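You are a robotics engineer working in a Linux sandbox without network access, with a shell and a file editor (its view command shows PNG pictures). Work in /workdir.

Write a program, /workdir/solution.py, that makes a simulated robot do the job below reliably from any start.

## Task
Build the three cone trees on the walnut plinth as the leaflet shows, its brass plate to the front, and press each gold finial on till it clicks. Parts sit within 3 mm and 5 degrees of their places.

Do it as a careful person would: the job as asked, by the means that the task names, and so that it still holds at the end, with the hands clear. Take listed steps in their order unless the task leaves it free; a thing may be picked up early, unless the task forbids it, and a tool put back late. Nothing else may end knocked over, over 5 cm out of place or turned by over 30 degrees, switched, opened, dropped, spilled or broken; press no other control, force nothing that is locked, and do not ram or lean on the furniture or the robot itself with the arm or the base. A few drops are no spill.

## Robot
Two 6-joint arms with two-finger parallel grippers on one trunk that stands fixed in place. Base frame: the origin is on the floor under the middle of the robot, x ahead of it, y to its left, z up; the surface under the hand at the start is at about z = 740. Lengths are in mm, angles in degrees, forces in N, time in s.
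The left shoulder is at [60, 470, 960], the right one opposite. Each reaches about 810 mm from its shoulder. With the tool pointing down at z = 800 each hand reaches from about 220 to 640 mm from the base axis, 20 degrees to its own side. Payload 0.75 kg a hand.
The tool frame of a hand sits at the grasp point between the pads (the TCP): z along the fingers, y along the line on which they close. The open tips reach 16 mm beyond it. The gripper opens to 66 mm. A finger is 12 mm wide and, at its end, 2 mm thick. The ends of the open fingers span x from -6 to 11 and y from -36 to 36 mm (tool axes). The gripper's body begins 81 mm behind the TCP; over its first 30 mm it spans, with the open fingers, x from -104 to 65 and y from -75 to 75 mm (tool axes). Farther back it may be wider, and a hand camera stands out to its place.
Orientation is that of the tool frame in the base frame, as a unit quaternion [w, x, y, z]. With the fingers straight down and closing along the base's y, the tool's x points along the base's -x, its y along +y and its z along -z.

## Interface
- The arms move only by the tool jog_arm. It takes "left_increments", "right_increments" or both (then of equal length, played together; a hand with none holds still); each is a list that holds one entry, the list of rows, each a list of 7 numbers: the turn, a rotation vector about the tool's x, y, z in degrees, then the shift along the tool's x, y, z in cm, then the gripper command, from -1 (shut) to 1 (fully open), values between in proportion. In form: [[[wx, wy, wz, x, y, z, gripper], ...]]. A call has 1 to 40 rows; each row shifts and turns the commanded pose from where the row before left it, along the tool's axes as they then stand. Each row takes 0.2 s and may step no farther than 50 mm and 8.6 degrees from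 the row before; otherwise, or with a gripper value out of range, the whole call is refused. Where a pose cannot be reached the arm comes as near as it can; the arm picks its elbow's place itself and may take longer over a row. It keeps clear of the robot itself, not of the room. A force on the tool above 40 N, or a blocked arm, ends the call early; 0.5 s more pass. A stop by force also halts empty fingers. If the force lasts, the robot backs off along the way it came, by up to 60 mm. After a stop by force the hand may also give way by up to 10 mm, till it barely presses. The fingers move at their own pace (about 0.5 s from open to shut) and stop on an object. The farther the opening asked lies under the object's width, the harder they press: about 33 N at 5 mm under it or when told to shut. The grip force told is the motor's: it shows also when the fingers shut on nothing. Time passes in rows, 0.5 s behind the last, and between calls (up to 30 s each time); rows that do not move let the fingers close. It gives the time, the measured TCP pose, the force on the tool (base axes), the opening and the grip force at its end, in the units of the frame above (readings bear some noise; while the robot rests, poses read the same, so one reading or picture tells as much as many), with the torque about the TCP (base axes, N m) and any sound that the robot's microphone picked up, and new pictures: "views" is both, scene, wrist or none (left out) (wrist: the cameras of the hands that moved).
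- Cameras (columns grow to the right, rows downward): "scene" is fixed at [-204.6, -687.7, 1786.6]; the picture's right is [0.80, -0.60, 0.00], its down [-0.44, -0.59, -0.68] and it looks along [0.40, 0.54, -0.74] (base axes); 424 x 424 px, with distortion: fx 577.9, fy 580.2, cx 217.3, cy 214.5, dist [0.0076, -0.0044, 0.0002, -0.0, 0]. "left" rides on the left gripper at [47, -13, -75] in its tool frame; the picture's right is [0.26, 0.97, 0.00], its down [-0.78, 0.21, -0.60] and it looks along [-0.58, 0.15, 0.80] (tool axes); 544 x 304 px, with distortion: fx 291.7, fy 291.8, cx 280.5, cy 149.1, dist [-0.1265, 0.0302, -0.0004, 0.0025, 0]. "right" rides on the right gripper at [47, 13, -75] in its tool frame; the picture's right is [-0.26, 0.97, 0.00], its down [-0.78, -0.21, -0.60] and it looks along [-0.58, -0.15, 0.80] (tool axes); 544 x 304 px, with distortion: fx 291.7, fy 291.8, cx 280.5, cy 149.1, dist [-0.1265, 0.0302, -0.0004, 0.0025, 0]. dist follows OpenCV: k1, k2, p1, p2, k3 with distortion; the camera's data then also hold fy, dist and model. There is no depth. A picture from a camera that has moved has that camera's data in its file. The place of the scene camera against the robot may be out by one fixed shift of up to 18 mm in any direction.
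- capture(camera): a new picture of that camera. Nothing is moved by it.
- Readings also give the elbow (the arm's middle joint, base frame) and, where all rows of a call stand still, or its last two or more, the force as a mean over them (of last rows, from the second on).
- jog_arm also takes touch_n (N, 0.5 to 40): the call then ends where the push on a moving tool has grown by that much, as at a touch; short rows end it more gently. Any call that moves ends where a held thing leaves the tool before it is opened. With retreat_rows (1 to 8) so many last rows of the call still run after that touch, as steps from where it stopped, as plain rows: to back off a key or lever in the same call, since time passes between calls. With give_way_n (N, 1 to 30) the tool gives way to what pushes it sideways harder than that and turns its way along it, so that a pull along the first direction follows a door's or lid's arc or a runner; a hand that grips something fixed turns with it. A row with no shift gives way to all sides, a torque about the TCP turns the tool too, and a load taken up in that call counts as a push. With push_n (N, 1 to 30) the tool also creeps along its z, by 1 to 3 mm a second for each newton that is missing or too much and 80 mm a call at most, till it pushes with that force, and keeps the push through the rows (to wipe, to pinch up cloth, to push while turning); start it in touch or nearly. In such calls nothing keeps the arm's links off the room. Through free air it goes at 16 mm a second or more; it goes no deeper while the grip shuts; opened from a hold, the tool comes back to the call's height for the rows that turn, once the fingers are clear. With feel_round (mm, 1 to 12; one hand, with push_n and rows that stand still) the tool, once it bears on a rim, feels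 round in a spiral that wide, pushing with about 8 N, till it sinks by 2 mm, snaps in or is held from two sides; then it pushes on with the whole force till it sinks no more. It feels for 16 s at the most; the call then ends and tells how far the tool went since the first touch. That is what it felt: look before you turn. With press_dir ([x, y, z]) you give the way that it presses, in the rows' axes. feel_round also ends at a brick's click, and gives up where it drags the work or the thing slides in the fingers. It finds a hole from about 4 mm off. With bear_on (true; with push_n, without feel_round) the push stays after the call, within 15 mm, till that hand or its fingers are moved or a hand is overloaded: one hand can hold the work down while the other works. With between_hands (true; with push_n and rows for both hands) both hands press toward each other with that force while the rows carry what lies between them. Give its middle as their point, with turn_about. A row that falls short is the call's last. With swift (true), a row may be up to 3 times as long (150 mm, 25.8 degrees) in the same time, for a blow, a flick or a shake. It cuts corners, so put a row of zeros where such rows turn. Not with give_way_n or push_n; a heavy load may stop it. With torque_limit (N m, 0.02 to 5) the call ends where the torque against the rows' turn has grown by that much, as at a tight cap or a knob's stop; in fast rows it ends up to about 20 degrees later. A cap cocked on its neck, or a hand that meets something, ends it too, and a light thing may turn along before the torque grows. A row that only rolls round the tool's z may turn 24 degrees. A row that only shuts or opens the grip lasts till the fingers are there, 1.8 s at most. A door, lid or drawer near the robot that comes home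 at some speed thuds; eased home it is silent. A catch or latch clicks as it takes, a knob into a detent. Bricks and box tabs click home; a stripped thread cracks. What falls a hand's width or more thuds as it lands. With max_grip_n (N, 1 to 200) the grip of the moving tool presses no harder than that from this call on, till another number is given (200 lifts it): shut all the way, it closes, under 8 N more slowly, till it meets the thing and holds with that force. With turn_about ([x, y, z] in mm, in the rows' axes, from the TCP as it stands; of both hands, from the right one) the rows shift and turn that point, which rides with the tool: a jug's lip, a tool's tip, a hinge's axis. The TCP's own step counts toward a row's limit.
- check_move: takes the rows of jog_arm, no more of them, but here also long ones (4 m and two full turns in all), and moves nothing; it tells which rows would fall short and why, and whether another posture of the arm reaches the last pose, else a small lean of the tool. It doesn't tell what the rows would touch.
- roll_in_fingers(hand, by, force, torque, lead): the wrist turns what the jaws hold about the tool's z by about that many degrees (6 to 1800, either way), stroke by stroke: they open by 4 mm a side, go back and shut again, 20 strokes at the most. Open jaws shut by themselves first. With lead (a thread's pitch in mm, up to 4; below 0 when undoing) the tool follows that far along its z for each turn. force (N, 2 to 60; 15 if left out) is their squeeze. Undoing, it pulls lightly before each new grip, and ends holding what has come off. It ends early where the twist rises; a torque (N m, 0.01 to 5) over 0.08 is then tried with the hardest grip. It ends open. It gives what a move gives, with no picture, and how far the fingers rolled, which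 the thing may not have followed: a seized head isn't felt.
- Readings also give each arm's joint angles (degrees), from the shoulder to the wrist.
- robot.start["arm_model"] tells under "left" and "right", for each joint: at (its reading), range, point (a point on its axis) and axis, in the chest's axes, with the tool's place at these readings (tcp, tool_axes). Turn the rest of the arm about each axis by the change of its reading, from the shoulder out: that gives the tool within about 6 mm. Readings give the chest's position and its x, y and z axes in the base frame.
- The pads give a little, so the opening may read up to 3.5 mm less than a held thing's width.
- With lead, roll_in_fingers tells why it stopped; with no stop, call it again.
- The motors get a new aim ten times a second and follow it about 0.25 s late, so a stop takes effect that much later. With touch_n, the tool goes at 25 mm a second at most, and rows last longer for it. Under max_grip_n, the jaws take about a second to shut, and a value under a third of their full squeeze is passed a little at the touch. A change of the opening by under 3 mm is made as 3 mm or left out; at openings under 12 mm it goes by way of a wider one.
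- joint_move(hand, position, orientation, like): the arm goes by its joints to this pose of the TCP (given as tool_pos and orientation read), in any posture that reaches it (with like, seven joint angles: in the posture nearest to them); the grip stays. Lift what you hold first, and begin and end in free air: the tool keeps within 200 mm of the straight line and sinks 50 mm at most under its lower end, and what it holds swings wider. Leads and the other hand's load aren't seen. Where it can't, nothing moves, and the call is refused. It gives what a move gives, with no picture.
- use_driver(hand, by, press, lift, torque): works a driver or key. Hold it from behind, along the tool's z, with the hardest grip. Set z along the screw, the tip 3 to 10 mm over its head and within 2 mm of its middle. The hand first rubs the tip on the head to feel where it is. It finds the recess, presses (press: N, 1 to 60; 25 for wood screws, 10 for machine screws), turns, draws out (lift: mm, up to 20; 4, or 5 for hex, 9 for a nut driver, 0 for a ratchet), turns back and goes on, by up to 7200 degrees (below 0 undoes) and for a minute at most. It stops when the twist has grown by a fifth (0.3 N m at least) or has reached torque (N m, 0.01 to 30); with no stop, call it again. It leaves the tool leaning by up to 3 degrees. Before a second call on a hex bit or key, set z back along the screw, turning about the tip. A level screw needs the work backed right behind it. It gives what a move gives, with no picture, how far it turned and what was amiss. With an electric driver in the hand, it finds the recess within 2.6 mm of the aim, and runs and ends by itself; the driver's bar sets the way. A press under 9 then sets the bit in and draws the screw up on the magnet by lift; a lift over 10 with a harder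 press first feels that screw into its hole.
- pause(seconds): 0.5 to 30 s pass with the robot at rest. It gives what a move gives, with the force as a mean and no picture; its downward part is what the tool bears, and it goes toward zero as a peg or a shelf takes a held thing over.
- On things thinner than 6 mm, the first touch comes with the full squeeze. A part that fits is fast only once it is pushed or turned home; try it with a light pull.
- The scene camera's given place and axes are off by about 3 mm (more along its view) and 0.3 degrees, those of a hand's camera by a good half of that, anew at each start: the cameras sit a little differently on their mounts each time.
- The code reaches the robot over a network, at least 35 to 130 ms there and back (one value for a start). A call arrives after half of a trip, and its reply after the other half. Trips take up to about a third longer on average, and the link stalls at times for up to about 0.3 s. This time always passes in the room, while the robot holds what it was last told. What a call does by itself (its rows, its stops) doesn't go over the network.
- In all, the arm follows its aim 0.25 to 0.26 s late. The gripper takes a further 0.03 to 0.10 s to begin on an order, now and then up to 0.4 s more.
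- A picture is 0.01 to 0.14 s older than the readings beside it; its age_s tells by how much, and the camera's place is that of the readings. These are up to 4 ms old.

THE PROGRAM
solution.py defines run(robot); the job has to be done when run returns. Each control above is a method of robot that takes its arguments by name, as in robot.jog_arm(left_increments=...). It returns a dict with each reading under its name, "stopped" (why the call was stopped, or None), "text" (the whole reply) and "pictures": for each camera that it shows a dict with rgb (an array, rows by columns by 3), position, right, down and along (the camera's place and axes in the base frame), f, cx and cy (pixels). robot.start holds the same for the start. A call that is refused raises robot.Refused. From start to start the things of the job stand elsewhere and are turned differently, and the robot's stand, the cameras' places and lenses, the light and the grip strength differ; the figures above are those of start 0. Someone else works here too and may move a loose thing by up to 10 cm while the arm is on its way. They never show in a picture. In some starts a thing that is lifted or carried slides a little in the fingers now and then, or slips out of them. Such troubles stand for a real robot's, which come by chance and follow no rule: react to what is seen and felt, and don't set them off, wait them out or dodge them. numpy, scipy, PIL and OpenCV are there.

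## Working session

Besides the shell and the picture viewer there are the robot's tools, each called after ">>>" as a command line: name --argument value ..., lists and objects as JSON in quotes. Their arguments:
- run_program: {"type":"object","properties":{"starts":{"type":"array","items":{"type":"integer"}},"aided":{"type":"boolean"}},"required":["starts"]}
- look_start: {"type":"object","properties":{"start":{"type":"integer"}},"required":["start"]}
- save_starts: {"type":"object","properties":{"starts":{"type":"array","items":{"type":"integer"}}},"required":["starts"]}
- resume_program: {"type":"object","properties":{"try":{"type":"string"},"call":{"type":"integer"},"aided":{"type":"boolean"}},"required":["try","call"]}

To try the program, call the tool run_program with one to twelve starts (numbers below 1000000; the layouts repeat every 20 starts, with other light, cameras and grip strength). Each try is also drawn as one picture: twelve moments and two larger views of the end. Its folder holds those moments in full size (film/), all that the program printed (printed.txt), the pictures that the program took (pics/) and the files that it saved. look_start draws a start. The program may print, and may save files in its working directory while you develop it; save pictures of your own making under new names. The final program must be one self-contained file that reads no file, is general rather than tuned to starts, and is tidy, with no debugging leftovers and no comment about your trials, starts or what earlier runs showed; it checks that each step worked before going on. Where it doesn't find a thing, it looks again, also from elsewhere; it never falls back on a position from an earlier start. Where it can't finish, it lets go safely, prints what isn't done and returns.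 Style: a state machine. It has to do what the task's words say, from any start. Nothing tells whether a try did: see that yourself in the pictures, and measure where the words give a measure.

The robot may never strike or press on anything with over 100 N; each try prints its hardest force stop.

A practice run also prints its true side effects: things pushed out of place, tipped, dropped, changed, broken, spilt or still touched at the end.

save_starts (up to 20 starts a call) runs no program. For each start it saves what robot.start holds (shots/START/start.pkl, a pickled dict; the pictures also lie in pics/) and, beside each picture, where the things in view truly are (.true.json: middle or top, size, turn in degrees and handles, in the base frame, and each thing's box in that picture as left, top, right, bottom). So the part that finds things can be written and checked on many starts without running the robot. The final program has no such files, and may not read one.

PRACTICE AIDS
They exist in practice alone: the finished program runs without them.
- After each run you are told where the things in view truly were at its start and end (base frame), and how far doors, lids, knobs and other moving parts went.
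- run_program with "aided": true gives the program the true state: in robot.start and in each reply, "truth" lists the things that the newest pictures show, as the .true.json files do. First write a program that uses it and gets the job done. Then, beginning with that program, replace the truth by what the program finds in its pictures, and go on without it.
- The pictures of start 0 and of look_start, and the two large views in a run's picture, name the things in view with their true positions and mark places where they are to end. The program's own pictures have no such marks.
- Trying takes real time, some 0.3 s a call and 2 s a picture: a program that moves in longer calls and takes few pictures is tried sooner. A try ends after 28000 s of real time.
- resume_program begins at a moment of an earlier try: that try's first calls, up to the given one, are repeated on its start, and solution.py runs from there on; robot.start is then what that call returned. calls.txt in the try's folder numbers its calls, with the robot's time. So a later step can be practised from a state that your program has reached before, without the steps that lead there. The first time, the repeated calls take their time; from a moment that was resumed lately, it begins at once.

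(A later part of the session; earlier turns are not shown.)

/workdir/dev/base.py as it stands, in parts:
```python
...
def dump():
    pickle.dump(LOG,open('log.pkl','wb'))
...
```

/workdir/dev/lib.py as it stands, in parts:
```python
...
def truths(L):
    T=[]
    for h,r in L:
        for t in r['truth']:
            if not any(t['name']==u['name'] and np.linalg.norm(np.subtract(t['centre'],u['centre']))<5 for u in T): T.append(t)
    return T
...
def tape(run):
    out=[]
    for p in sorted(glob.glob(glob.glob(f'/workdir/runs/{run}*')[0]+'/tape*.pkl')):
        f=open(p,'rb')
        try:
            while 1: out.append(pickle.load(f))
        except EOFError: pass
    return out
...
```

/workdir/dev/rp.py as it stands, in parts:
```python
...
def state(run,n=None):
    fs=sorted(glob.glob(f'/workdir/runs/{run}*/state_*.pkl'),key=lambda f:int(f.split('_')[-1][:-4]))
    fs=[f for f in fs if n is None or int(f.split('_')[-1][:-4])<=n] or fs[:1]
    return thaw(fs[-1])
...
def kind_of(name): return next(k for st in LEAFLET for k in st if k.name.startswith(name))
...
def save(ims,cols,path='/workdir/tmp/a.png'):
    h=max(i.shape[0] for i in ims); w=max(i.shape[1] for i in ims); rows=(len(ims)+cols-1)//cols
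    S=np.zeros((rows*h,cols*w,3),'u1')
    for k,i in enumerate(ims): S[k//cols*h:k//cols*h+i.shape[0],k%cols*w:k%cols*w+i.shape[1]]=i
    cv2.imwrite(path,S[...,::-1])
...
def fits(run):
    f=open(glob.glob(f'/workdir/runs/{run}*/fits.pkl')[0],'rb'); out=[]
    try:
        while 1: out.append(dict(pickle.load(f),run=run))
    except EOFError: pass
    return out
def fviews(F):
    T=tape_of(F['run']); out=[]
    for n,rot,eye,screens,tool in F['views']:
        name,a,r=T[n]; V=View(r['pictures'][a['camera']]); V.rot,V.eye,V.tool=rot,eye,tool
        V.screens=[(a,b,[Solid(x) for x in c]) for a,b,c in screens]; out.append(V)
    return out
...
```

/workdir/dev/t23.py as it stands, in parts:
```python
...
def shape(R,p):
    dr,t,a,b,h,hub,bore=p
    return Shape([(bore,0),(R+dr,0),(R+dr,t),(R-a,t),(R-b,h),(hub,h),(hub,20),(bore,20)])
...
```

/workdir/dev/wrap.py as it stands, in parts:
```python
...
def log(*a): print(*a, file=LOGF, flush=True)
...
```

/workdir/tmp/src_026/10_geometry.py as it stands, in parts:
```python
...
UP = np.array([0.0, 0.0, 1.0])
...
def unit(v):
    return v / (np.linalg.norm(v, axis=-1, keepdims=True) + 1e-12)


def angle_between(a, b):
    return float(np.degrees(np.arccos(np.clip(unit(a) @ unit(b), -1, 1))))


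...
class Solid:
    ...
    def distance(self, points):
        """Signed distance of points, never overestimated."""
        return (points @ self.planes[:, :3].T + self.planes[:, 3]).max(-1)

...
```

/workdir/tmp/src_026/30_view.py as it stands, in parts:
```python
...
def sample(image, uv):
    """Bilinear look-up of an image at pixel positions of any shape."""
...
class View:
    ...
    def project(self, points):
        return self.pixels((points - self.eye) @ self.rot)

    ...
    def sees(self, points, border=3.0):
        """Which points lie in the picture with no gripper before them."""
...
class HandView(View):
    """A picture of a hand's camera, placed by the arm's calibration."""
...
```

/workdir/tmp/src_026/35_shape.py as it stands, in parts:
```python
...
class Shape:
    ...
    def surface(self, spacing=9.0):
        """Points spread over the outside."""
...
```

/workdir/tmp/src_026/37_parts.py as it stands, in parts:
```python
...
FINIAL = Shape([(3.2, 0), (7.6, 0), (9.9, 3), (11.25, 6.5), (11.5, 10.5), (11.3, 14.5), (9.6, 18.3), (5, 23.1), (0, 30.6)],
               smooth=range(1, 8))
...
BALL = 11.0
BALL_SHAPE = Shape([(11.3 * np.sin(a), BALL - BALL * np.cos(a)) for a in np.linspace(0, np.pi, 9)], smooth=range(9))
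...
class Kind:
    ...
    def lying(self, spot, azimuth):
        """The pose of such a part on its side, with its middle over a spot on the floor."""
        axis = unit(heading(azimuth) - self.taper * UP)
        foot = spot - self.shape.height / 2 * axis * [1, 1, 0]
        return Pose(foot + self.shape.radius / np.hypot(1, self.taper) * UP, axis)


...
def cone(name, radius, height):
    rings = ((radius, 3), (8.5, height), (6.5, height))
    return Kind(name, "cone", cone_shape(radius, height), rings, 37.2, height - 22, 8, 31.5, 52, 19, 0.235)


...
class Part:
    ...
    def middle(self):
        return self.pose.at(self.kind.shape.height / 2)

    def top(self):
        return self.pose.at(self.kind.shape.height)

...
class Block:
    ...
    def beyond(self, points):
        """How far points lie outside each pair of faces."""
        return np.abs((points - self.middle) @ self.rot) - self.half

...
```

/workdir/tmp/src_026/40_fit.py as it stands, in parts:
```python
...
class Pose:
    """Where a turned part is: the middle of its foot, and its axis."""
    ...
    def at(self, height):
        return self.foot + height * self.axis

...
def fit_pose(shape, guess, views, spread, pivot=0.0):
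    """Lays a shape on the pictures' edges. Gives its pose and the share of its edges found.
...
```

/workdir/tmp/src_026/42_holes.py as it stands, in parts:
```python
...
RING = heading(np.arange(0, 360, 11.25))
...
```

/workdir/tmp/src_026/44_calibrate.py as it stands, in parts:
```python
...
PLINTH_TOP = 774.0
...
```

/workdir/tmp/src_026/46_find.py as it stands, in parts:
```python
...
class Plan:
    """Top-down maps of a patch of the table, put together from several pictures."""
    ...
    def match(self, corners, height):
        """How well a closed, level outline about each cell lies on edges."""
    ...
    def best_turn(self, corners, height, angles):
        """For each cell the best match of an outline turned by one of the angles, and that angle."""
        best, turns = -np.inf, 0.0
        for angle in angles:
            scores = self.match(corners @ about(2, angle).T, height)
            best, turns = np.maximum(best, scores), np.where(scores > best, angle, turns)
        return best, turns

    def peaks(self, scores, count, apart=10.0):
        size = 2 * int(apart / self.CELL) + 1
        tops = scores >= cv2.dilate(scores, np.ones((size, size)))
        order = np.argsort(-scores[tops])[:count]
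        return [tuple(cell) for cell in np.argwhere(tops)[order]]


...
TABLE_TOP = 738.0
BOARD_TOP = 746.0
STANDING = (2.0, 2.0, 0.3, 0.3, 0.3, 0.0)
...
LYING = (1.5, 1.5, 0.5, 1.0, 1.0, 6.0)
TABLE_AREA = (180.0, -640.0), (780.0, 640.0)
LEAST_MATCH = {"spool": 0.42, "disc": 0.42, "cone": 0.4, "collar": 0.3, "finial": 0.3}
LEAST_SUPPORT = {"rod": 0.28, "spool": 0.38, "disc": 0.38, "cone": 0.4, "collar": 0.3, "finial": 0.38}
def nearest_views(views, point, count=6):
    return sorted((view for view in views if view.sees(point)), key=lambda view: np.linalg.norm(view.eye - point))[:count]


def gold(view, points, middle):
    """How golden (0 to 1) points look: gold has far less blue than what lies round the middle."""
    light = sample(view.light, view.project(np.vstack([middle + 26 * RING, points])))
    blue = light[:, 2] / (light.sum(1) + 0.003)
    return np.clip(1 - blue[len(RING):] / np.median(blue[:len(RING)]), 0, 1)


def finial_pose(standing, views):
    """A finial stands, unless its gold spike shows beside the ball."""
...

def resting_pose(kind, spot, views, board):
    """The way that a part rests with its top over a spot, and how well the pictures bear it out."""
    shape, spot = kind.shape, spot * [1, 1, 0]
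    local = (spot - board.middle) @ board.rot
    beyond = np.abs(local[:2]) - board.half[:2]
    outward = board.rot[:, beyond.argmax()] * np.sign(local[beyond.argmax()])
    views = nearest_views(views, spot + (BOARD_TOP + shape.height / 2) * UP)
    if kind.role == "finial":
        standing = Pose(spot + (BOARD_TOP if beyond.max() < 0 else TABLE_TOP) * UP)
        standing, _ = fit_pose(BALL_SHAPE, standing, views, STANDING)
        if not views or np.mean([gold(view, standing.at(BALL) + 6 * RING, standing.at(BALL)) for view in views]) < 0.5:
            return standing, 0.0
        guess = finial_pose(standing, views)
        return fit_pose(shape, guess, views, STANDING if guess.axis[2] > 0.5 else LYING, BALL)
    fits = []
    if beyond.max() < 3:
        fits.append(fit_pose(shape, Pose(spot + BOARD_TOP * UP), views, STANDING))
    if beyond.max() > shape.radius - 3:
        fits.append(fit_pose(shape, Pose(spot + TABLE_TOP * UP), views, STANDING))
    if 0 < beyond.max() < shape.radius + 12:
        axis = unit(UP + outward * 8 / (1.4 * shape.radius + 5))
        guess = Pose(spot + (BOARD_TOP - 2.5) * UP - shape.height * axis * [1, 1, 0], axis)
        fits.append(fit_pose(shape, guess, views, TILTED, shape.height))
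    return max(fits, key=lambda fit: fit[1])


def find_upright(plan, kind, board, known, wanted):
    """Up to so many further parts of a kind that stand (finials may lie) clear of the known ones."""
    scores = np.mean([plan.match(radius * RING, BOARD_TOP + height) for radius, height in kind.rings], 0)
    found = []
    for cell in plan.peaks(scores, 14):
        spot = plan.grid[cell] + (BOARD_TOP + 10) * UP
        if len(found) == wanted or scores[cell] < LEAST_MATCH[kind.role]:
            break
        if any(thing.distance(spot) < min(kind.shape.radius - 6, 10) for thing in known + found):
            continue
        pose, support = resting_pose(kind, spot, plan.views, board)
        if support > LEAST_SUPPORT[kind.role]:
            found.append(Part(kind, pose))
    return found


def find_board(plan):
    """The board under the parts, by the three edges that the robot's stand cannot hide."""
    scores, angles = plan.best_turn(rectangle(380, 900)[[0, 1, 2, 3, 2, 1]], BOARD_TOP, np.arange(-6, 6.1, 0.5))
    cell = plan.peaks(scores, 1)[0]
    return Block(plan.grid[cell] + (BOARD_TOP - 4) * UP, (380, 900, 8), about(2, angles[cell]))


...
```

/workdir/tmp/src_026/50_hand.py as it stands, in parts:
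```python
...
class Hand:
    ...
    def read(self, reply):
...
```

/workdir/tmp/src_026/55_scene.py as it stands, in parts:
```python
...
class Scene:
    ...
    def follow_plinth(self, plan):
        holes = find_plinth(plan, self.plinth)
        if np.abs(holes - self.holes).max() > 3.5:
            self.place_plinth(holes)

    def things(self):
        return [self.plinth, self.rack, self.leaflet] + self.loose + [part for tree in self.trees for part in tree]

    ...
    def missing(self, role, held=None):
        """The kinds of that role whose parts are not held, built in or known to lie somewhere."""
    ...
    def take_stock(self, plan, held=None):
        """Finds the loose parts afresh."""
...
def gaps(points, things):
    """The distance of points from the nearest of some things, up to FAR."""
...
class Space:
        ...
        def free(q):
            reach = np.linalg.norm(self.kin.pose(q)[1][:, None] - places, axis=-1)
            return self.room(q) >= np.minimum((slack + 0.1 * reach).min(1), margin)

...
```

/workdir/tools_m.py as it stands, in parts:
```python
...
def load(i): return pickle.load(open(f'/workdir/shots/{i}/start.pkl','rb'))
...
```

>>> run_program --starts '[45]' --aided true

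```text
start 45: the program ran to its end; ended at 234 s after 197 calls; force stops 0; side effects: none; picture: runs/027_start45/film.png
truly, at the start (base frame, mm): medium rod middle [490.0, -30.0, 832.0], turned -90.0 degrees; wooden spool middle [462.0, -107.0, 763.0], turned -128.0 degrees; medium disc middle [240.0, 285.0, 756.0], turned -90.0 degrees; striped tree cone middle [355.0, -215.0, 796.0], turned -90.0 degrees; daisy collar middle [523.0, 427.0, 756.0], turned -9.0 degrees; long rod middle [490.0, 110.0, 842.0], turned -90.0 degrees; wooden spool middle [468.0, 190.0, 763.0], turned -71.0 degrees; large disc middle [480.0, 309.0, 756.0], turned 28.0 degrees; paisley tree cone middle [485.0, -243.0, 806.0], turned -136.0 degrees; daisy collar middle [372.0, 473.0, 756.0], turned -124.0 degrees; short rod middle [490.0, 40.0, 822.0], turned -90.0 degrees; wooden spool middle [248.0, -41.0, 763.0], turned 17.0 degrees; small disc middle [371.0, 324.0, 756.0], turned -120.0 degrees; brocade tree cone middle [268.0, -223.0, 786.0], turned -124.0 degrees; daisy collar middle [265.0, 412.0, 756.0], turned -102.0 degrees; gold finial middle [445.0, -330.0, 761.0], turned -90.0 degrees
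truly, at the end (base frame, mm): medium rod middle [490.0, -30.0, 832.0], turned -90.0 degrees; wooden spool middle [462.0, -107.0, 763.0], turned -128.0 degrees; medium disc middle [240.0, 285.0, 756.0], turned -90.0 degrees; striped tree cone middle [355.0, -215.0, 796.0], turned -90.0 degrees; daisy collar middle [523.0, 427.0, 756.0], turned -9.0 degrees; long rod middle [485.0, 105.0, 842.0], turned -101.0 degrees; wooden spool middle [468.0, 190.0, 763.0], turned -71.0 degrees; large disc middle [480.0, 309.0, 756.0], turned 28.0 degrees; paisley tree cone middle [485.0, -243.0, 806.0], turned -136.0 degrees; daisy collar middle [372.0, 473.0, 756.0], turned -124.0 degrees; short rod middle [490.0, 40.0, 822.0], turned -90.0 degrees; wooden spool middle [248.0, -41.0, 763.0], turned 17.0 degrees; small disc middle [371.0, 324.0, 756.0], turned -120.0 degrees; brocade tree cone middle [268.0, -223.0, 786.0], turned -124.0 degrees; daisy collar middle [265.0, 412.0, 756.0], turned -102.0 degrees; gold finial middle [445.0, -330.0, 761.0], turned -90.0 degrees
built [0, 0, 0] calls 197 cpu 17 MB 250
```

```bash
cd /workdir; grep -E "PROBE|TROUBLE|Error|fit" runs/027_start45/log.txt
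```

```text
   fit real_run d [ 0.5 -1.3  0.1] foot [491.4 112.2 746.3] tilt 0.1 sup 0.56 
PROBE 0 76:(0.2 0.4 -76.0|1) 78:(-1.0 -0.1 -79.1|2) 80:(-0.9 0.6 -78.9|2) 82:(0.5 -0.5 -78.6|4) 84:(0.4 -0.3 -78.8|12)
PROBE 5 78:(4.9 -0.2 -77.4|-2) 80:(4.4 -1.3 -78.9|4) 82:(6.0 -1.0 -79.3|12) 84:(5.6 -0.5 -79.5|8) 86:(5.7 -0.4 -79.4|10)
PROBE 10 76:(9.7 0.9 -76.6|3) 78:(9.8 -1.1 -76.7|6) 80:(8.6 -1.9 -77.8|10) 82:(7.8 -1.5 -78.3|12) 84:(8.3 -1.9 -78.4|9)
PROBE 15 70:(15.5 1.2 -69.5|-1) 72:(16.9 -0.5 -69.7|-0) 74:(15.5 -1.0 -71.9|0) 76:(15.0 -0.1 -71.9|2) 78:(15.1 0.1 -72.1|6)
PROBE 20 70:(19.9 -0.2 -71.8|10) 72:(19.7 0.6 -71.9|0) 74:(20.5 0.1 -71.7|11) 76:(20.5 0.3 -71.7|2) 78:(20.5 -0.8 -71.9|13)
PROBE 25 88:(25.1 -1.1 -89.1|2) 90:(25.0 -0.9 -88.8|-5) 92:(24.9 -1.2 -88.9|2) 94:(25.2 -1.1 -88.9|13) 96:(24.5 -0.8 -88.8|7)
PROBE -5 70:(-5.5 1.1 -70.6|-2) 72:(-5.3 0.1 -71.9|0) 74:(-3.2 -0.2 -72.3|1) 76:(-3.0 -0.8 -72.2|12) 78:(-3.0 -0.9 -72.2|14)
PROBE -10 70:(-8.8 -0.2 -68.1|2) 72:(-10.6 0.4 -71.8|-0) 74:(-10.3 -0.3 -72.1|4) 76:(-9.5 -0.5 -71.9|6) 78:(-7.7 0.2 -72.6|15)
PROBE -15 82:(-13.4 -0.1 -81.1|-3) 84:(-14.1 0.1 -82.4|2) 86:(-14.5 0.3 -84.2|5) 88:(-14.5 0.0 -84.3|7) 90:(-14.7 -0.7 -84.4|11)
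PROBE -20 82:(-19.2 -0.7 -82.1|-0) 84:(-19.0 -0.8 -84.2|-2) 86:(-18.9 -0.5 -84.3|-0) 88:(-18.6 -0.8 -84.5|11) 90:(-18.6 -1.1 -84.5|12)
PROBE -25 92:(-24.9 -0.9 -91.8|3) 94:(-24.6 -0.9 -92.2|-4) 96:(-24.2 -0.6 -93.1|7) 98:(-23.7 -1.1 -93.3|9) 100:(-23.5 -1.4 -93.3|10)
PROBE -30 82:(-28.7 0.5 -83.6|3) 84:(-29.6 -0.2 -84.0|-2) 86:(-29.4 -0.8 -84.4|11) 88:(-29.3 -1.2 -84.3|9) 90:(-29.3 -1.7 -84.3|9)
```

```bash
cd /workdir
cat > dev/t45.py <<'E'
exec(open('/workdir/dev/rp.py').read())
def collar_on(cone, views):
    heights = np.arange(-66.0, -8)
    points = cone.top() + (10.5 - cone.kind.taper * heights)[:, None, None] * RING + heights[:, None, None] * UP
    whites, counts = 0.0, 1e-6
    for view in views:
        seen = view.sees(points) & (RING @ unit((view.eye - cone.top()) * [1, 1, 0]) > 0.5)
        whites = whites + (sample(view.light, view.project(points)).min(-1) * seen).sum(1)
        counts = counts + seen.sum(1)
    bands = np.convolve(whites, np.ones(10), "valid") / np.convolve(counts, np.ones(10), "valid")
    enough = np.convolve(counts, np.ones(10), "valid") > 30
    steps = (bands[:-10] - bands[10:]) * enough[:-10] * enough[10:]
    edge = steps.argmax()
    return heights[edge + 10], steps[edge] / (bands[edge] + 0.01), bands[edge]
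for run in sys.argv[1:]:
    out=[]
    for F in fits(run):
        if F['who']=='see_placed' and F['name']=='collar' or F['who']=='measured' and 'cone' in F['name']:
            S=state(run,F['n'])['scene']; P=np.array(F['pose'][0]); tree=np.linalg.norm(S.holes-P,axis=1).argmin()
            if len(S.trees[tree])<4: continue
            if F['who']=='measured': cone=Part(S.trees[tree][3].kind,Pose(*F['pose']))
            has=F['who']=='see_placed' or len(S.trees[tree])>4
            h,s,b=collar_on(cone,fviews(F)); out.append(f"{'P' if F['who']=='see_placed' else '+' if has else '-'}{tree}:{h:.0f}/{s:.2f}")
    print(run,' '.join(out))
E
python3 dev/t45.py 026_start43 026_start45 026_start52 026_start61 026_start70 026_start76
```

```text
026_start43 -2:-48/0.38 P2:-37/0.76 -1:-20/0.05 P1:-36/0.88 P1:-37/0.86 -0:-27/0.29 P0:-36/0.89 P0:-37/0.87
026_start45 -0:-48/0.58 P0:-36/0.93 -1:-21/0.20 P1:-36/0.87 -1:-38/0.86 -1:-32/0.51 P1:-56/0.00 -1:-39/0.84 -1:-22/0.67 P1:-56/0.00 -1:-39/0.86 -1:-20/0.55 -1:-40/0.71 P1:-56/0.00
026_start52 -1:-21/0.34 P1:-36/0.87 -0:-50/0.20 P0:-37/0.89 P0:-37/0.86 -2:-48/0.33 P2:-36/0.72 +0:-40/0.75 +0:-40/0.75 +1:-39/0.76 +1:-39/0.76 +2:-39/0.72 +2:-39/0.72
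026_start61 -1:-32/0.24 P1:-38/0.85 -2:-48/0.29 P2:-38/0.79 -0:-19/0.13 P0:-38/0.86 +0:-39/0.85 +0:-40/0.80 +2:-38/0.78 +2:-39/0.76 +1:-39/0.79 +1:-39/0.79
026_start70 -1:-53/0.15 P1:-36/0.80 P1:-37/0.80 -0:-47/0.15 P0:-37/0.88 -2:-47/0.28 P2:-37/0.82 +1:-39/0.77 +1:-39/0.77 +0:-40/0.78 +0:-40/0.79 +2:-56/0.00 +2:-56/0.00
026_start76 -0:-51/0.29 P0:-37/0.89 -1:-22/0.21 P1:-38/0.87 -2:-48/0.27 P2:-37/0.82 +0:-40/0.78 +0:-40/0.78 +1:-40/0.81 +1:-40/0.81 +2:-38/0.81 +2:-39/0.79
```

```bash
cd /workdir && cat > dev/fallen.py <<'E'
exec(open('/workdir/dev/rp.py').read())
import re
def fallen(st):
    p=f'/workdir/tmp/fallen{st}.pkl'; run=f'025_start{st}'
    if not os.path.exists(p):
        T=tape(run); txt=open(f'/workdir/runs/{run}/log.txt').read()
        a=int(re.search(r'TOUR (\d+)',txt)[1]); b=int(re.search(r'TOUR end (\d+)',txt)[1]); L=[]
        for n in range(a+1,b+1):
            if T[n][0]=='capture':
                h=T[n][1]['camera']; L.append((h,T[n][2],next(x[2][h+'_opening'] for x in T[n:0:-1] if h+'_opening' in x[2])))
        pickle.dump(L,open(p,'wb'))
    L=pickle.load(open(p,'rb')); S=state(run)
    views=[HandView(r['pictures'][h],S['hands'][h=='right'].kin,o) for h,r,o in L]
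    return views,S,truths([(h,r) for h,r,o in L])
def ortho(views,z=756,cell=1.0):
    xs,ys=np.arange(680,170,-cell),np.arange(560,-560,-cell); G=np.stack(np.meshgrid(xs,ys,[z],indexing='ij'),-1)[:,:,0]
    best=np.zeros(G.shape[:2]); out=np.zeros(G.shape,'u1')
    for V in views:
        C=G[::8,::8]; d=V.eye-C; w=V.sees(C)*(d[...,2]/np.linalg.norm(d,axis=-1))
        w=cv2.resize(cv2.erode(w,np.ones((3,3))),G.shape[1::-1],interpolation=cv2.INTER_NEAREST); im=sample(V.rgb,V.project(G)); m=w>best; out[m]=im[m]; best=np.maximum(best,w)
    return out
FS=(41,42,43,44,45,48,52,56)
E
cat > tmp/t.py <<'E'
exec(open('/workdir/dev/fallen.py').read())
ims=[]
for st in FS:
    views,S,T=fallen(st); ims.append(ortho(views,cell=1.3))
    print(st,[(t['name'].split()[-1],t['centre'][2],t['tilt']) for t in T if t['tilt']>3 and 'finial' not in t['name']])
save(ims,2)
E
python3 tmp/t.py
```

```text
41 [('spool', 763.0, 90), ('rod', 767.0, 101), ('disc', 770.0, 23), ('cone', 768.0, 103)]
42 [('cone', 773.0, 112), ('collar', 769.0, 103), ('rod', 751.0, 90), ('cone', 768.0, 103), ('disc', 793.0, 23)]
43 [('rod', 745.0, 90), ('collar', 766.0, 148), ('disc', 802.0, 45)]
44 [('spool', 763.0, 180), ('rod', 777.0, 108), ('disc', 775.0, 32), ('cone', 768.0, 103), ('collar', 750.0, 180), ('disc', 766.0, 23)]
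45 [('cone', 765.0, 103), ('rod', 798.0, 59), ('collar', 787.0, 7), ('disc', 760.0, 7), ('spool', 763.0, 90), ('rod', 797.0, 60), ('rod', 794.0, 62)]
48 [('collar', 759.0, 7), ('rod', 779.0, 90), ('cone', 767.0, 103), ('collar', 765.0, 24)]
52 [('rod', 751.0, 90), ('disc', 771.0, 24), ('collar', 761.0, 5)]
56 [('collar', 766.0, 26), ('rod', 751.0, 90), ('spool', 763.0, 90), ('cone', 768.0, 103)]
```

View /workdir/tmp/a.png

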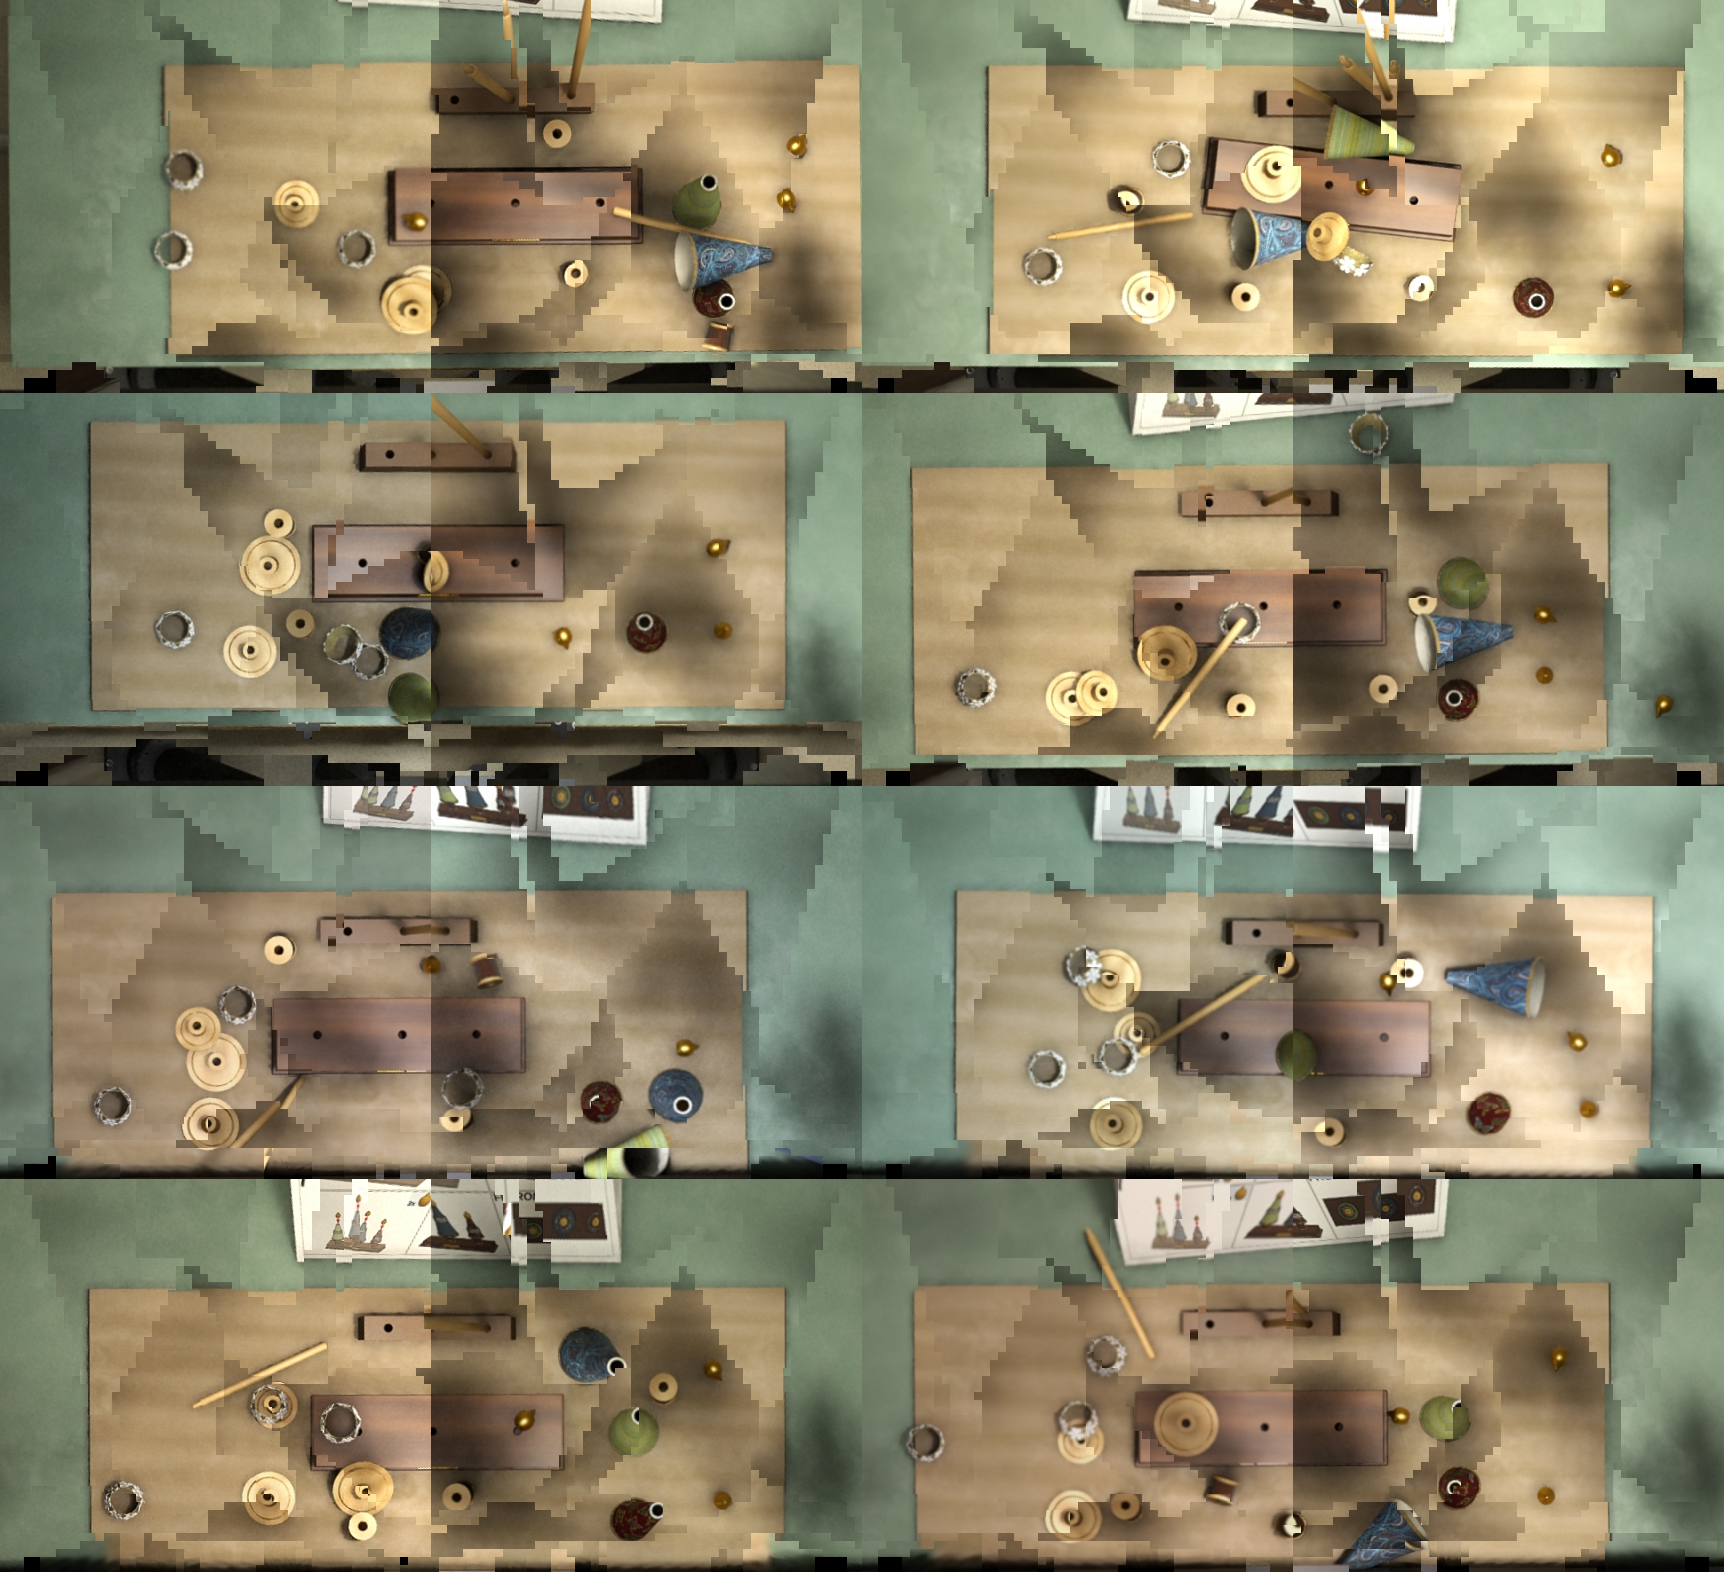

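```bash
cd /workdir && python3 - <<'E'
p='src/46_find.py'; s=open(p).read()
old=s[s.index('def find_upright('):s.index('def find_board(')]
new='''def ring_match(plan, kind, floor):
    return np.mean([plan.match(radius * RING, floor + height) for radius, height in kind.rings], 0)


def find_upright(plan, kind, board, known, wanted):
    """Up to so many further parts of a kind that stand (finials may lie) clear of the known ones."""
    scores = ring_match(plan, kind, BOARD_TOP)
    found = []
    for cell in plan.peaks(scores, 14):
        spot = plan.grid[cell] + (BOARD_TOP + 10) * UP
        if len(found) == wanted or scores[cell] < LEAST_MATCH[kind.role]:
            break
        if any(thing.distance(spot) < min(kind.shape.radius - 6, 10) for thing in known + found):
            continue
        pose, support = resting_pose(kind, spot, plan.views, board)
        if support > LEAST_SUPPORT[kind.role]:
            found.append(Part(kind, pose))
    return found


def fallen_guesses(plan, kind, known):
    """The likeliest poses, upright or lying and at any level up to the plinth's, that the known things leave free."""
    shape, guesses = kind.shape, []
    sides = np.array([[z - shape.height / 2, r, 0] for r, z in shape.outline])
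    angles = np.arange(0, 360, max(450 / shape.height, 3))
    for floor in (BOARD_TOP - 3, BOARD_TOP + 12, PLINTH_TOP):
        if kind.rings:
            scores = ring_match(plan, kind, floor)
            guesses += [(scores[cell], Pose(plan.grid[cell] + floor * UP)) for cell in plan.peaks(scores, 30)]
        if kind.role in ("rod", "spool", "cone"):
            level = kind.lying(floor * UP, 0).at(shape.height / 2)[2]
            scores, turns = plan.best_turn(np.vstack([sides, sides[::-1] * [1, -1, 1]]), level, angles)
            guesses += [(scores[cell], kind.lying(plan.grid[cell] + floor * UP, turns[cell]))
                        for cell in plan.peaks(scores, 30, 20)]
    parts = (Part(kind, pose) for _, pose in sorted(guesses, key=lambda guess: -guess[0]))
    return list(itertools.islice((part.pose for part in parts if not overlaps(part, known)), 24))


def overlaps(part, things):
    return (gaps(part.surface(), things) < 1).mean() > 0.55 or gaps(part.middle(), things) < 1


def find_fallen(plan, kind, known):
    """A part of that kind wherever it has come to rest, or None."""
    shape, fits = kind.shape, []
    for guess in fallen_guesses(plan, kind, known):
        views = nearest_views(plan.views, guess.at(shape.height / 2))
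        if kind.role == "finial":
            fits.append(fit_finial(guess, views, (2, 2, 4, 0, 0, 0)))
            continue
        pose = fit_pose(shape, guess, views, FALLEN, shape.height / 2)[0]
        for pose in (pose, Pose(pose.at(shape.height), -pose.axis)):
            fits.append(fit_pose(shape, pose, views, np.array(FALLEN) / 3, shape.height / 2))
    fits = [fit for fit in fits if not overlaps(Part(kind, fit[0]), known)]
    return sorted(fits, key=lambda fit: -fit[1])


'''
s=s.replace(old,new)
old=s[s.index('    if kind.role == "finial":\n        standing = Pose(spot'):s.index('    fits = []\n    if beyond.max() < 3')]
new='''    if kind.role == "finial":
        return fit_finial(Pose(spot + (BOARD_TOP if beyond.max() < 0 else TABLE_TOP) * UP), views, STANDING)
'''
s=s.replace(old,new)
s=s.replace('''def resting_pose(''','''def fit_finial(standing, views, spread):
    """The pose of a finial whose ball is about where a standing one's would be, and its support."""
    standing, _ = fit_pose(BALL_SHAPE, standing, views, spread)
    if not views or np.mean([gold(view, standing.at(BALL) + 6 * RING, standing.at(BALL)) for view in views]) < 0.5:
        return standing, 0.0
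    guess = finial_pose(standing, views)
    return fit_pose(FINIAL, guess, views, STANDING if guess.axis[2] > 0.5 else LYING, BALL)


def resting_pose(''',1)
s=s.replace("TABLE_AREA =","FALLEN = (3.0, 3.0, 5.0, 9.0, 9.0, 5.0)\nTABLE_AREA =")
open(p,'w').write(s)
E
cat > dev/t46.py <<'E'
exec(open('/workdir/dev/fallen.py').read())
for st in map(int,sys.argv[1:]):
    views,S,T=fallen(st); sc=S['scene']; plan=Plan(views,*TABLE_AREA); sc.follow_plinth(plan); sc.take_stock(plan)
    def near(p):
        c=[t for t in T if p.kind.role in t['name']]; t=min(c,key=lambda t:np.linalg.norm(t['centre']-p.middle())); return t
    off=np.median([p.middle()-near(p)['centre'] for p in sc.loose],0)
    def desc(p):
        t=near(p); d=np.linalg.norm(p.middle()-off-t['centre']); return f"{'OK' if d<4 else 'BAD'}(d{d:.0f} tilt {angle_between(p.pose.axis,UP):.0f}/{t['tilt']})"
    print(st,len(sc.loose),[(p.kind.name,desc(p)) for p in sc.loose if 'BAD' in desc(p) or abs(angle_between(p.pose.axis,UP)-near(p)['tilt'])>6])
    for role in ("cone","rod","spool","disc","collar","finial"):
        for kind in sc.missing(role):
            t0=time.time(); F=find_fallen(plan,kind,sc.things()); G=[]
            for f in F:
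                if all(np.linalg.norm(f[0].foot-g[0].foot)>8 for g in G): G.append(f)
            print('   ',kind.name,'%.0fs'%(time.time()-t0),' '.join(f'{s:.2f}'+desc(Part(kind,p)) for p,s in G[:4]))
            if F and F[0][1]>.4: sc.loose.append(Part(kind,F[0][0]))
E
(python3 dev/t46.py 41 42 43 44 > tmp/o1.txt 2>&1 &  python3 dev/t46.py 45 48 52 56 > tmp/o2.txt 2>&1; wait; cat tmp/o1.txt tmp/o2.txt)
```

```text
41 12 [('collar', 'BAD(d4 tilt 0/0)'), ('collar', 'BAD(d4 tilt 0/0)'), ('finial', 'BAD(d75 tilt 90/90)')]
    paisley cone 26s 0.63OK(d4 tilt 103/103) 0.37BAD(d264 tilt 96/0) 0.33BAD(d25 tilt 105/103) 0.27BAD(d79 tilt 89/0)
    long rod 25s 0.48BAD(d159 tilt 90/101) 0.47BAD(d204 tilt 90/0) 0.45BAD(d9 tilt 93/101) 0.44BAD(d202 tilt 90/0)
    spool 26s 0.49OK(d3 tilt 90/90) 0.49OK(d3 tilt 90/90) 0.36BAD(d30 tilt 173/0) 0.36BAD(d30 tilt 7/0)
    large disc 18s 0.60BAD(d20 tilt 159/0) 0.38BAD(d6 tilt 13/23) 0.29OK(d2 tilt 159/23) 0.26BAD(d9 tilt 163/23)
    medium disc 14s 0.31BAD(d4 tilt 13/23) 0.23BAD(d6 tilt 165/23) 0.23BAD(d20 tilt 10/0) 0.20BAD(d426 tilt 177/0)
    finial 3s 0.40BAD(d521 tilt 90/90) 0.00BAD(d324 tilt 0/90) 0.00BAD(d343 tilt 0/90) 0.00BAD(d547 tilt 0/90)
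42 11 [('finial', 'BAD(d174 tilt 90/90)')]
    paisley cone 22s 0.53OK(d1 tilt 104/103) 0.34BAD(d11 tilt 105/103) 0.33BAD(d9 tilt 115/112) 0.31BAD(d15 tilt 102/112)
    striped cone 28s 0.68OK(d0 tilt 112/112) 0.35BAD(d113 tilt 96/103) 0.30BAD(d79 tilt 86/103) 0.30BAD(d112 tilt 90/112)
    long rod 23s 0.48BAD(d223 tilt 91/0) 0.44BAD(d224 tilt 90/0) 0.36BAD(d162 tilt 91/0) 0.36BAD(d125 tilt 89/0)
    small disc 18s 0.57OK(d1 tilt 23/23) 0.33OK(d0 tilt 3/0) 0.28OK(d1 tilt 175/0) 0.26BAD(d19 tilt 4/23)
    large disc 19s 0.64OK(d1 tilt 0/0) 0.42OK(d0 tilt 177/0) 0.26BAD(d12 tilt 15/0) 0.21BAD(d20 tilt 5/0)
    collar 8s 0.40BAD(d19 tilt 18/0) 0.35BAD(d18 tilt 163/0) 0.33BAD(d17 tilt 172/0) 0.32BAD(d43 tilt 17/103)
    finial 4s 0.51BAD(d317 tilt 90/90) 0.00BAD(d512 tilt 0/90) 0.00BAD(d308 tilt 0/90) 0.00BAD(d20 tilt 0/90)
43 14 [('finial', 'OK(d1 tilt 90/108)'), ('finial', 'BAD(d109 tilt 0/90)')]
    long rod 24s 0.44BAD(d152 tilt 90/0) 0.44BAD(d194 tilt 90/0) 0.43BAD(d152 tilt 89/0) 0.43BAD(d194 tilt 90/0)
    spool 19s 0.38BAD(d19 tilt 165/0) 0.38BAD(d19 tilt 15/0) 0.35OK(d1 tilt 1/0) 0.35OK(d1 tilt 179/0)
    medium disc 19s 0.37BAD(d17 tilt 15/0) 0.36BAD(d17 tilt 169/0) 0.28BAD(d22 tilt 11/0) 0.27BAD(d19 tilt 166/0)
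    collar 8s 0.52BAD(d12 tilt 4/0) 0.47BAD(d13 tilt 11/0) 0.38BAD(d5 tilt 163/148) 0.37BAD(d13 tilt 160/0)
44 13 [('spool', 'OK(d1 tilt 0/180)'), ('collar', 'BAD(d4 tilt 0/0)'), ('collar', 'BAD(d164 tilt 0/0)'), ('collar', 'OK(d3 tilt 0/180)'), ('finial', 'BAD(d159 tilt 0/90)'), ('finial', 'BAD(d193 tilt 90/90)')]
    paisley cone 35s 0.66OK(d2 tilt 103/103) 0.30BAD(d323 tilt 107/0) 0.28BAD(d322 tilt 96/0) 0.27BAD(d267 tilt 82/0)
    long rod 13s 0.52BAD(d665 tilt 90/0) 0.52BAD(d150 tilt 90/0) 0.50BAD(d665 tilt 90/0) 0.48BAD(d150 tilt 90/0)
    small disc 7s 0.59OK(d3 tilt 22/23) 0.33OK(d3 tilt 159/23) 0.30BAD(d100 tilt 14/32) 0.29OK(d4 tilt 6/0)
    large disc 9s 0.59OK(d2 tilt 32/32) 0.42OK(d3 tilt 174/32) 0.32BAD(d7 tilt 7/0) 0.30BAD(d15 tilt 20/32)
    medium disc 7s 0.46OK(d3 tilt 1/0) 0.28BAD(d14 tilt 162/32) 0.28OK(d3 tilt 179/0) 0.25BAD(d13 tilt 4/23)
45 13 [('small disc', 'OK(d3 tilt 1/7)')]
    striped cone 23s 0.47OK(d3 tilt 102/103) 0.37BAD(d250 tilt 112/0) 0.35BAD(d163 tilt 89/0) 0.32BAD(d369 tilt 97/0)
    long rod 23s 0.45BAD(d162 tilt 90/0) 0.45BAD(d180 tilt 90/0) 0.44BAD(d161 tilt 90/0) 0.42BAD(d164 tilt 89/0)
    spool 21s 0.33BAD(d48 tilt 4/0) 0.33BAD(d48 tilt 176/0) 0.27BAD(d50 tilt 90/0) 0.26BAD(d50 tilt 91/0)
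    collar 9s 0.49OK(d2 tilt 6/7) 0.45OK(d4 tilt 175/7) 0.36BAD(d149 tilt 6/7) 0.31BAD(d143 tilt 1/7)
    finial 3s 0.19BAD(d313 tilt 90/90) 0.14BAD(d298 tilt 90/90) 0.14BAD(d306 tilt 90/90) 0.00BAD(d192 tilt 0/0)
48 13 [('collar', 'OK(d3 tilt 0/7)'), ('finial', 'BAD(d95 tilt 0/90)')]
    paisley cone 22s 0.53OK(d2 tilt 103/103) 0.44BAD(d10 tilt 0/0) 0.31BAD(d181 tilt 94/0) 0.31BAD(d166 tilt 91/0)
    striped cone 21s 0.61OK(d1 tilt 1/0) 0.31BAD(d259 tilt 80/103) 0.30BAD(d188 tilt 94/0) 0.27BAD(d258 tilt 99/103)
    long rod 22s 0.47BAD(d279 tilt 92/90) 0.44OK(d1 tilt 90/90) 0.43BAD(d208 tilt 90/0) 0.39BAD(d231 tilt 89/0)
    collar 9s 0.48BAD(d5 tilt 10/24) 0.40BAD(d12 tilt 15/0) 0.36BAD(d45 tilt 9/7) 0.31BAD(d42 tilt 170/7)
    finial 4s 0.42BAD(d4 tilt 90/108) 0.17BAD(d17 tilt 90/108) 0.00BAD(d203 tilt 0/108) 0.00BAD(d136 tilt 0/108)
52 13 [('finial', 'BAD(d166 tilt 0/90)')]
    long rod 23s 0.49BAD(d151 tilt 90/0) 0.47BAD(d315 tilt 88/0) 0.47BAD(d137 tilt 90/0) 0.44BAD(d129 tilt 90/0)
    large disc 23s 0.65OK(d1 tilt 25/24) 0.47BAD(d10 tilt 168/24) 0.37OK(d2 tilt 152/24) 0.32BAD(d12 tilt 4/24)
    collar 6s 0.62OK(d1 tilt 7/0) 0.55BAD(d4 tilt 174/0) 0.35BAD(d22 tilt 178/5) 0.32BAD(d23 tilt 9/5)
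    collar 7s 0.35BAD(d22 tilt 178/5) 0.32BAD(d23 tilt 9/5) 0.27BAD(d117 tilt 14/5) 0.24BAD(d118 tilt 5/5)
    finial 3s 0.31BAD(d252 tilt 90/90) 0.00BAD(d364 tilt 0/90) 0.00BAD(d573 tilt 0/90) 0.00BAD(d81 tilt 0/90)
56 12 [('finial', 'BAD(d174 tilt 0/90)'), ('finial', 'BAD(d220 tilt 90/90)')]
    paisley cone 24s 0.47BAD(d12 tilt 103/103) 0.43OK(d1 tilt 104/103) 0.31BAD(d263 tilt 88/0) 0.31BAD(d386 tilt 95/0)
    long rod 30s 0.49BAD(d114 tilt 90/90) 0.44BAD(d114 tilt 90/90) 0.43BAD(d128 tilt 90/0) 0.43BAD(d155 tilt 88/0)
    spool 20s 0.44OK(d1 tilt 90/90) 0.44OK(d1 tilt 90/90) 0.30BAD(d278 tilt 13/0) 0.30BAD(d278 tilt 167/0)
    small disc 14s 0.42OK(d1 tilt 2/0) 0.33OK(d3 tilt 176/0) 0.32OK(d0 tilt 3/0) 0.30OK(d3 tilt 172/0)
    large disc 20s 0.60OK(d1 tilt 0/0) 0.48BAD(d8 tilt 170/0) 0.23BAD(d22 tilt 13/0) 0.18BAD(d20 tilt 5/0)
    collar 6s 0.38BAD(d5 tilt 173/26) 0.37BAD(d17 tilt 7/26) 0.35OK(d2 tilt 13/26) 0.29BAD(d20 tilt 161/0)
```

```bash
cd /workdir && python3 - <<'E'
p='src/46_find.py'; s=open(p).read()
s=s.replace('''    angles = np.arange(0, 360, max(450 / shape.height, 3))
''','''    angles = np.arange(0, 360 if kind.taper else 180, 700 / shape.height)
    if kind.role == "rod":
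        angles = angles[np.abs(angles % 90 - 45) < 41]  # The edges of board and table look like rods.
''')
open(p,'w').write(s)
E
sed -i 's/for role in ("cone","rod","spool","disc","collar","finial"):/for role in os.environ.get("R","cone rod spool disc collar finial").split():/' dev/t46.py
export OMP_NUM_THREADS=1 OPENBLAS_NUM_THREADS=1; (R=rod python3 dev/t46.py 41 42 44 > tmp/o1.txt 2>&1 &  R=rod python3 dev/t46.py 48 52 56 > tmp/o2.txt 2>&1; wait; cat tmp/o1.txt tmp/o2.txt | grep rod)
```

```text
    long rod 10s 0.49BAD(d192 tilt 90/0) 0.48BAD(d158 tilt 90/101) 0.47BAD(d204 tilt 90/0) 0.47BAD(d192 tilt 90/0)
    long rod 9s 0.48BAD(d223 tilt 90/0) 0.44BAD(d224 tilt 90/0) 0.36BAD(d125 tilt 89/0) 0.35BAD(d128 tilt 89/0)
    long rod 10s 0.52BAD(d150 tilt 90/0) 0.48BAD(d150 tilt 90/0) 0.46BAD(d11 tilt 73/108) 0.45BAD(d140 tilt 89/0)
    long rod 10s 0.48BAD(d230 tilt 91/0) 0.46BAD(d231 tilt 90/0) 0.43BAD(d147 tilt 90/0) 0.43BAD(d152 tilt 91/0)
    long rod 8s 0.46BAD(d133 tilt 90/0) 0.46BAD(d132 tilt 90/0) 0.43BAD(d148 tilt 88/0) 0.43BAD(d129 tilt 89/0)
    long rod 8s 0.49BAD(d114 tilt 90/90) 0.44BAD(d162 tilt 90/0) 0.44BAD(d139 tilt 90/0) 0.44BAD(d114 tilt 90/90)
```

```bash
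cd /workdir && cat > tmp/t.py <<'E'
exec(open('/workdir/dev/fallen.py').read())
ims=[]
for st in (52,56):
    views,S,T=fallen(st); sc=S['scene']; plan=Plan(views,*TABLE_AREA); kind=kind_of('long'); shape=kind.shape
    sides = np.array([[z - shape.height / 2, r, 0] for r, z in shape.outline]); angles=np.arange(0,180,2.0); angles = angles[np.abs(angles % 90 - 45) < 41]
    s,a=plan.best_turn(np.vstack([sides, sides[::-1] * [1, -1, 1]]),748,angles)
    print([(plan.grid[c][:2],round(s[c],2),a[c]) for c in plan.peaks(s,10,20)],[t['centre'] for t in T if 'long' in t['name']])
    e=np.linalg.norm(plan.level(748),axis=-1)
    ims+=[np.dstack([np.clip(x[::-1,::-1]*400,0,255).astype('u1')]*3) for x in (e,s)]
save(ims,2)
E
python3 tmp/t.py
```

```text
[(array([428., 222.]), np.float32(0.7), np.float64(116.0)), (array([470., -10.]), np.float32(0.42), np.float64(96.0)), (array([304., -64.]), np.float32(0.39), np.float64(84.0)), (array([580.,  50.]), np.float32(0.39), np.float64(84.0)), (array([580., -84.]), np.float32(0.39), np.float64(84.0)), (array([402., -26.]), np.float32(0.38), np.float64(96.0)), (array([332., 442.]), np.float32(0.37), np.float64(6.0)), (array([312.,   8.]), np.float32(0.37), np.float64(84.0)), (array([400.,  34.]), np.float32(0.36), np.float64(96.0)), (array([442., 444.]), np.float32(0.34), np.float64(174.0))] [[429.0, 221.0, 751.0]]
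[(array([536., 226.]), np.float32(0.67), np.float64(26.0)), (array([594.,  62.]), np.float32(0.49), np.float64(96.0)), (array([590., 108.]), np.float32(0.48), np.float64(96.0)), (array([608., -94.]), np.float32(0.47), np.float64(96.0)), (array([602., -26.]), np.float32(0.45), np.float64(96.0)), (array([476.,  40.]), np.float32(0.45), np.float64(96.0)), (array([310.,  38.]), np.float32(0.4), np.float64(84.0)), (array([310.,   2.]), np.float32(0.4), np.float64(84.0)), (array([406.,  -4.]), np.float32(0.38), np.float64(96.0)), (array([406.,  70.]), np.float32(0.38), np.float64(96.0))] [[533.0, 223.0, 751.0]]
```

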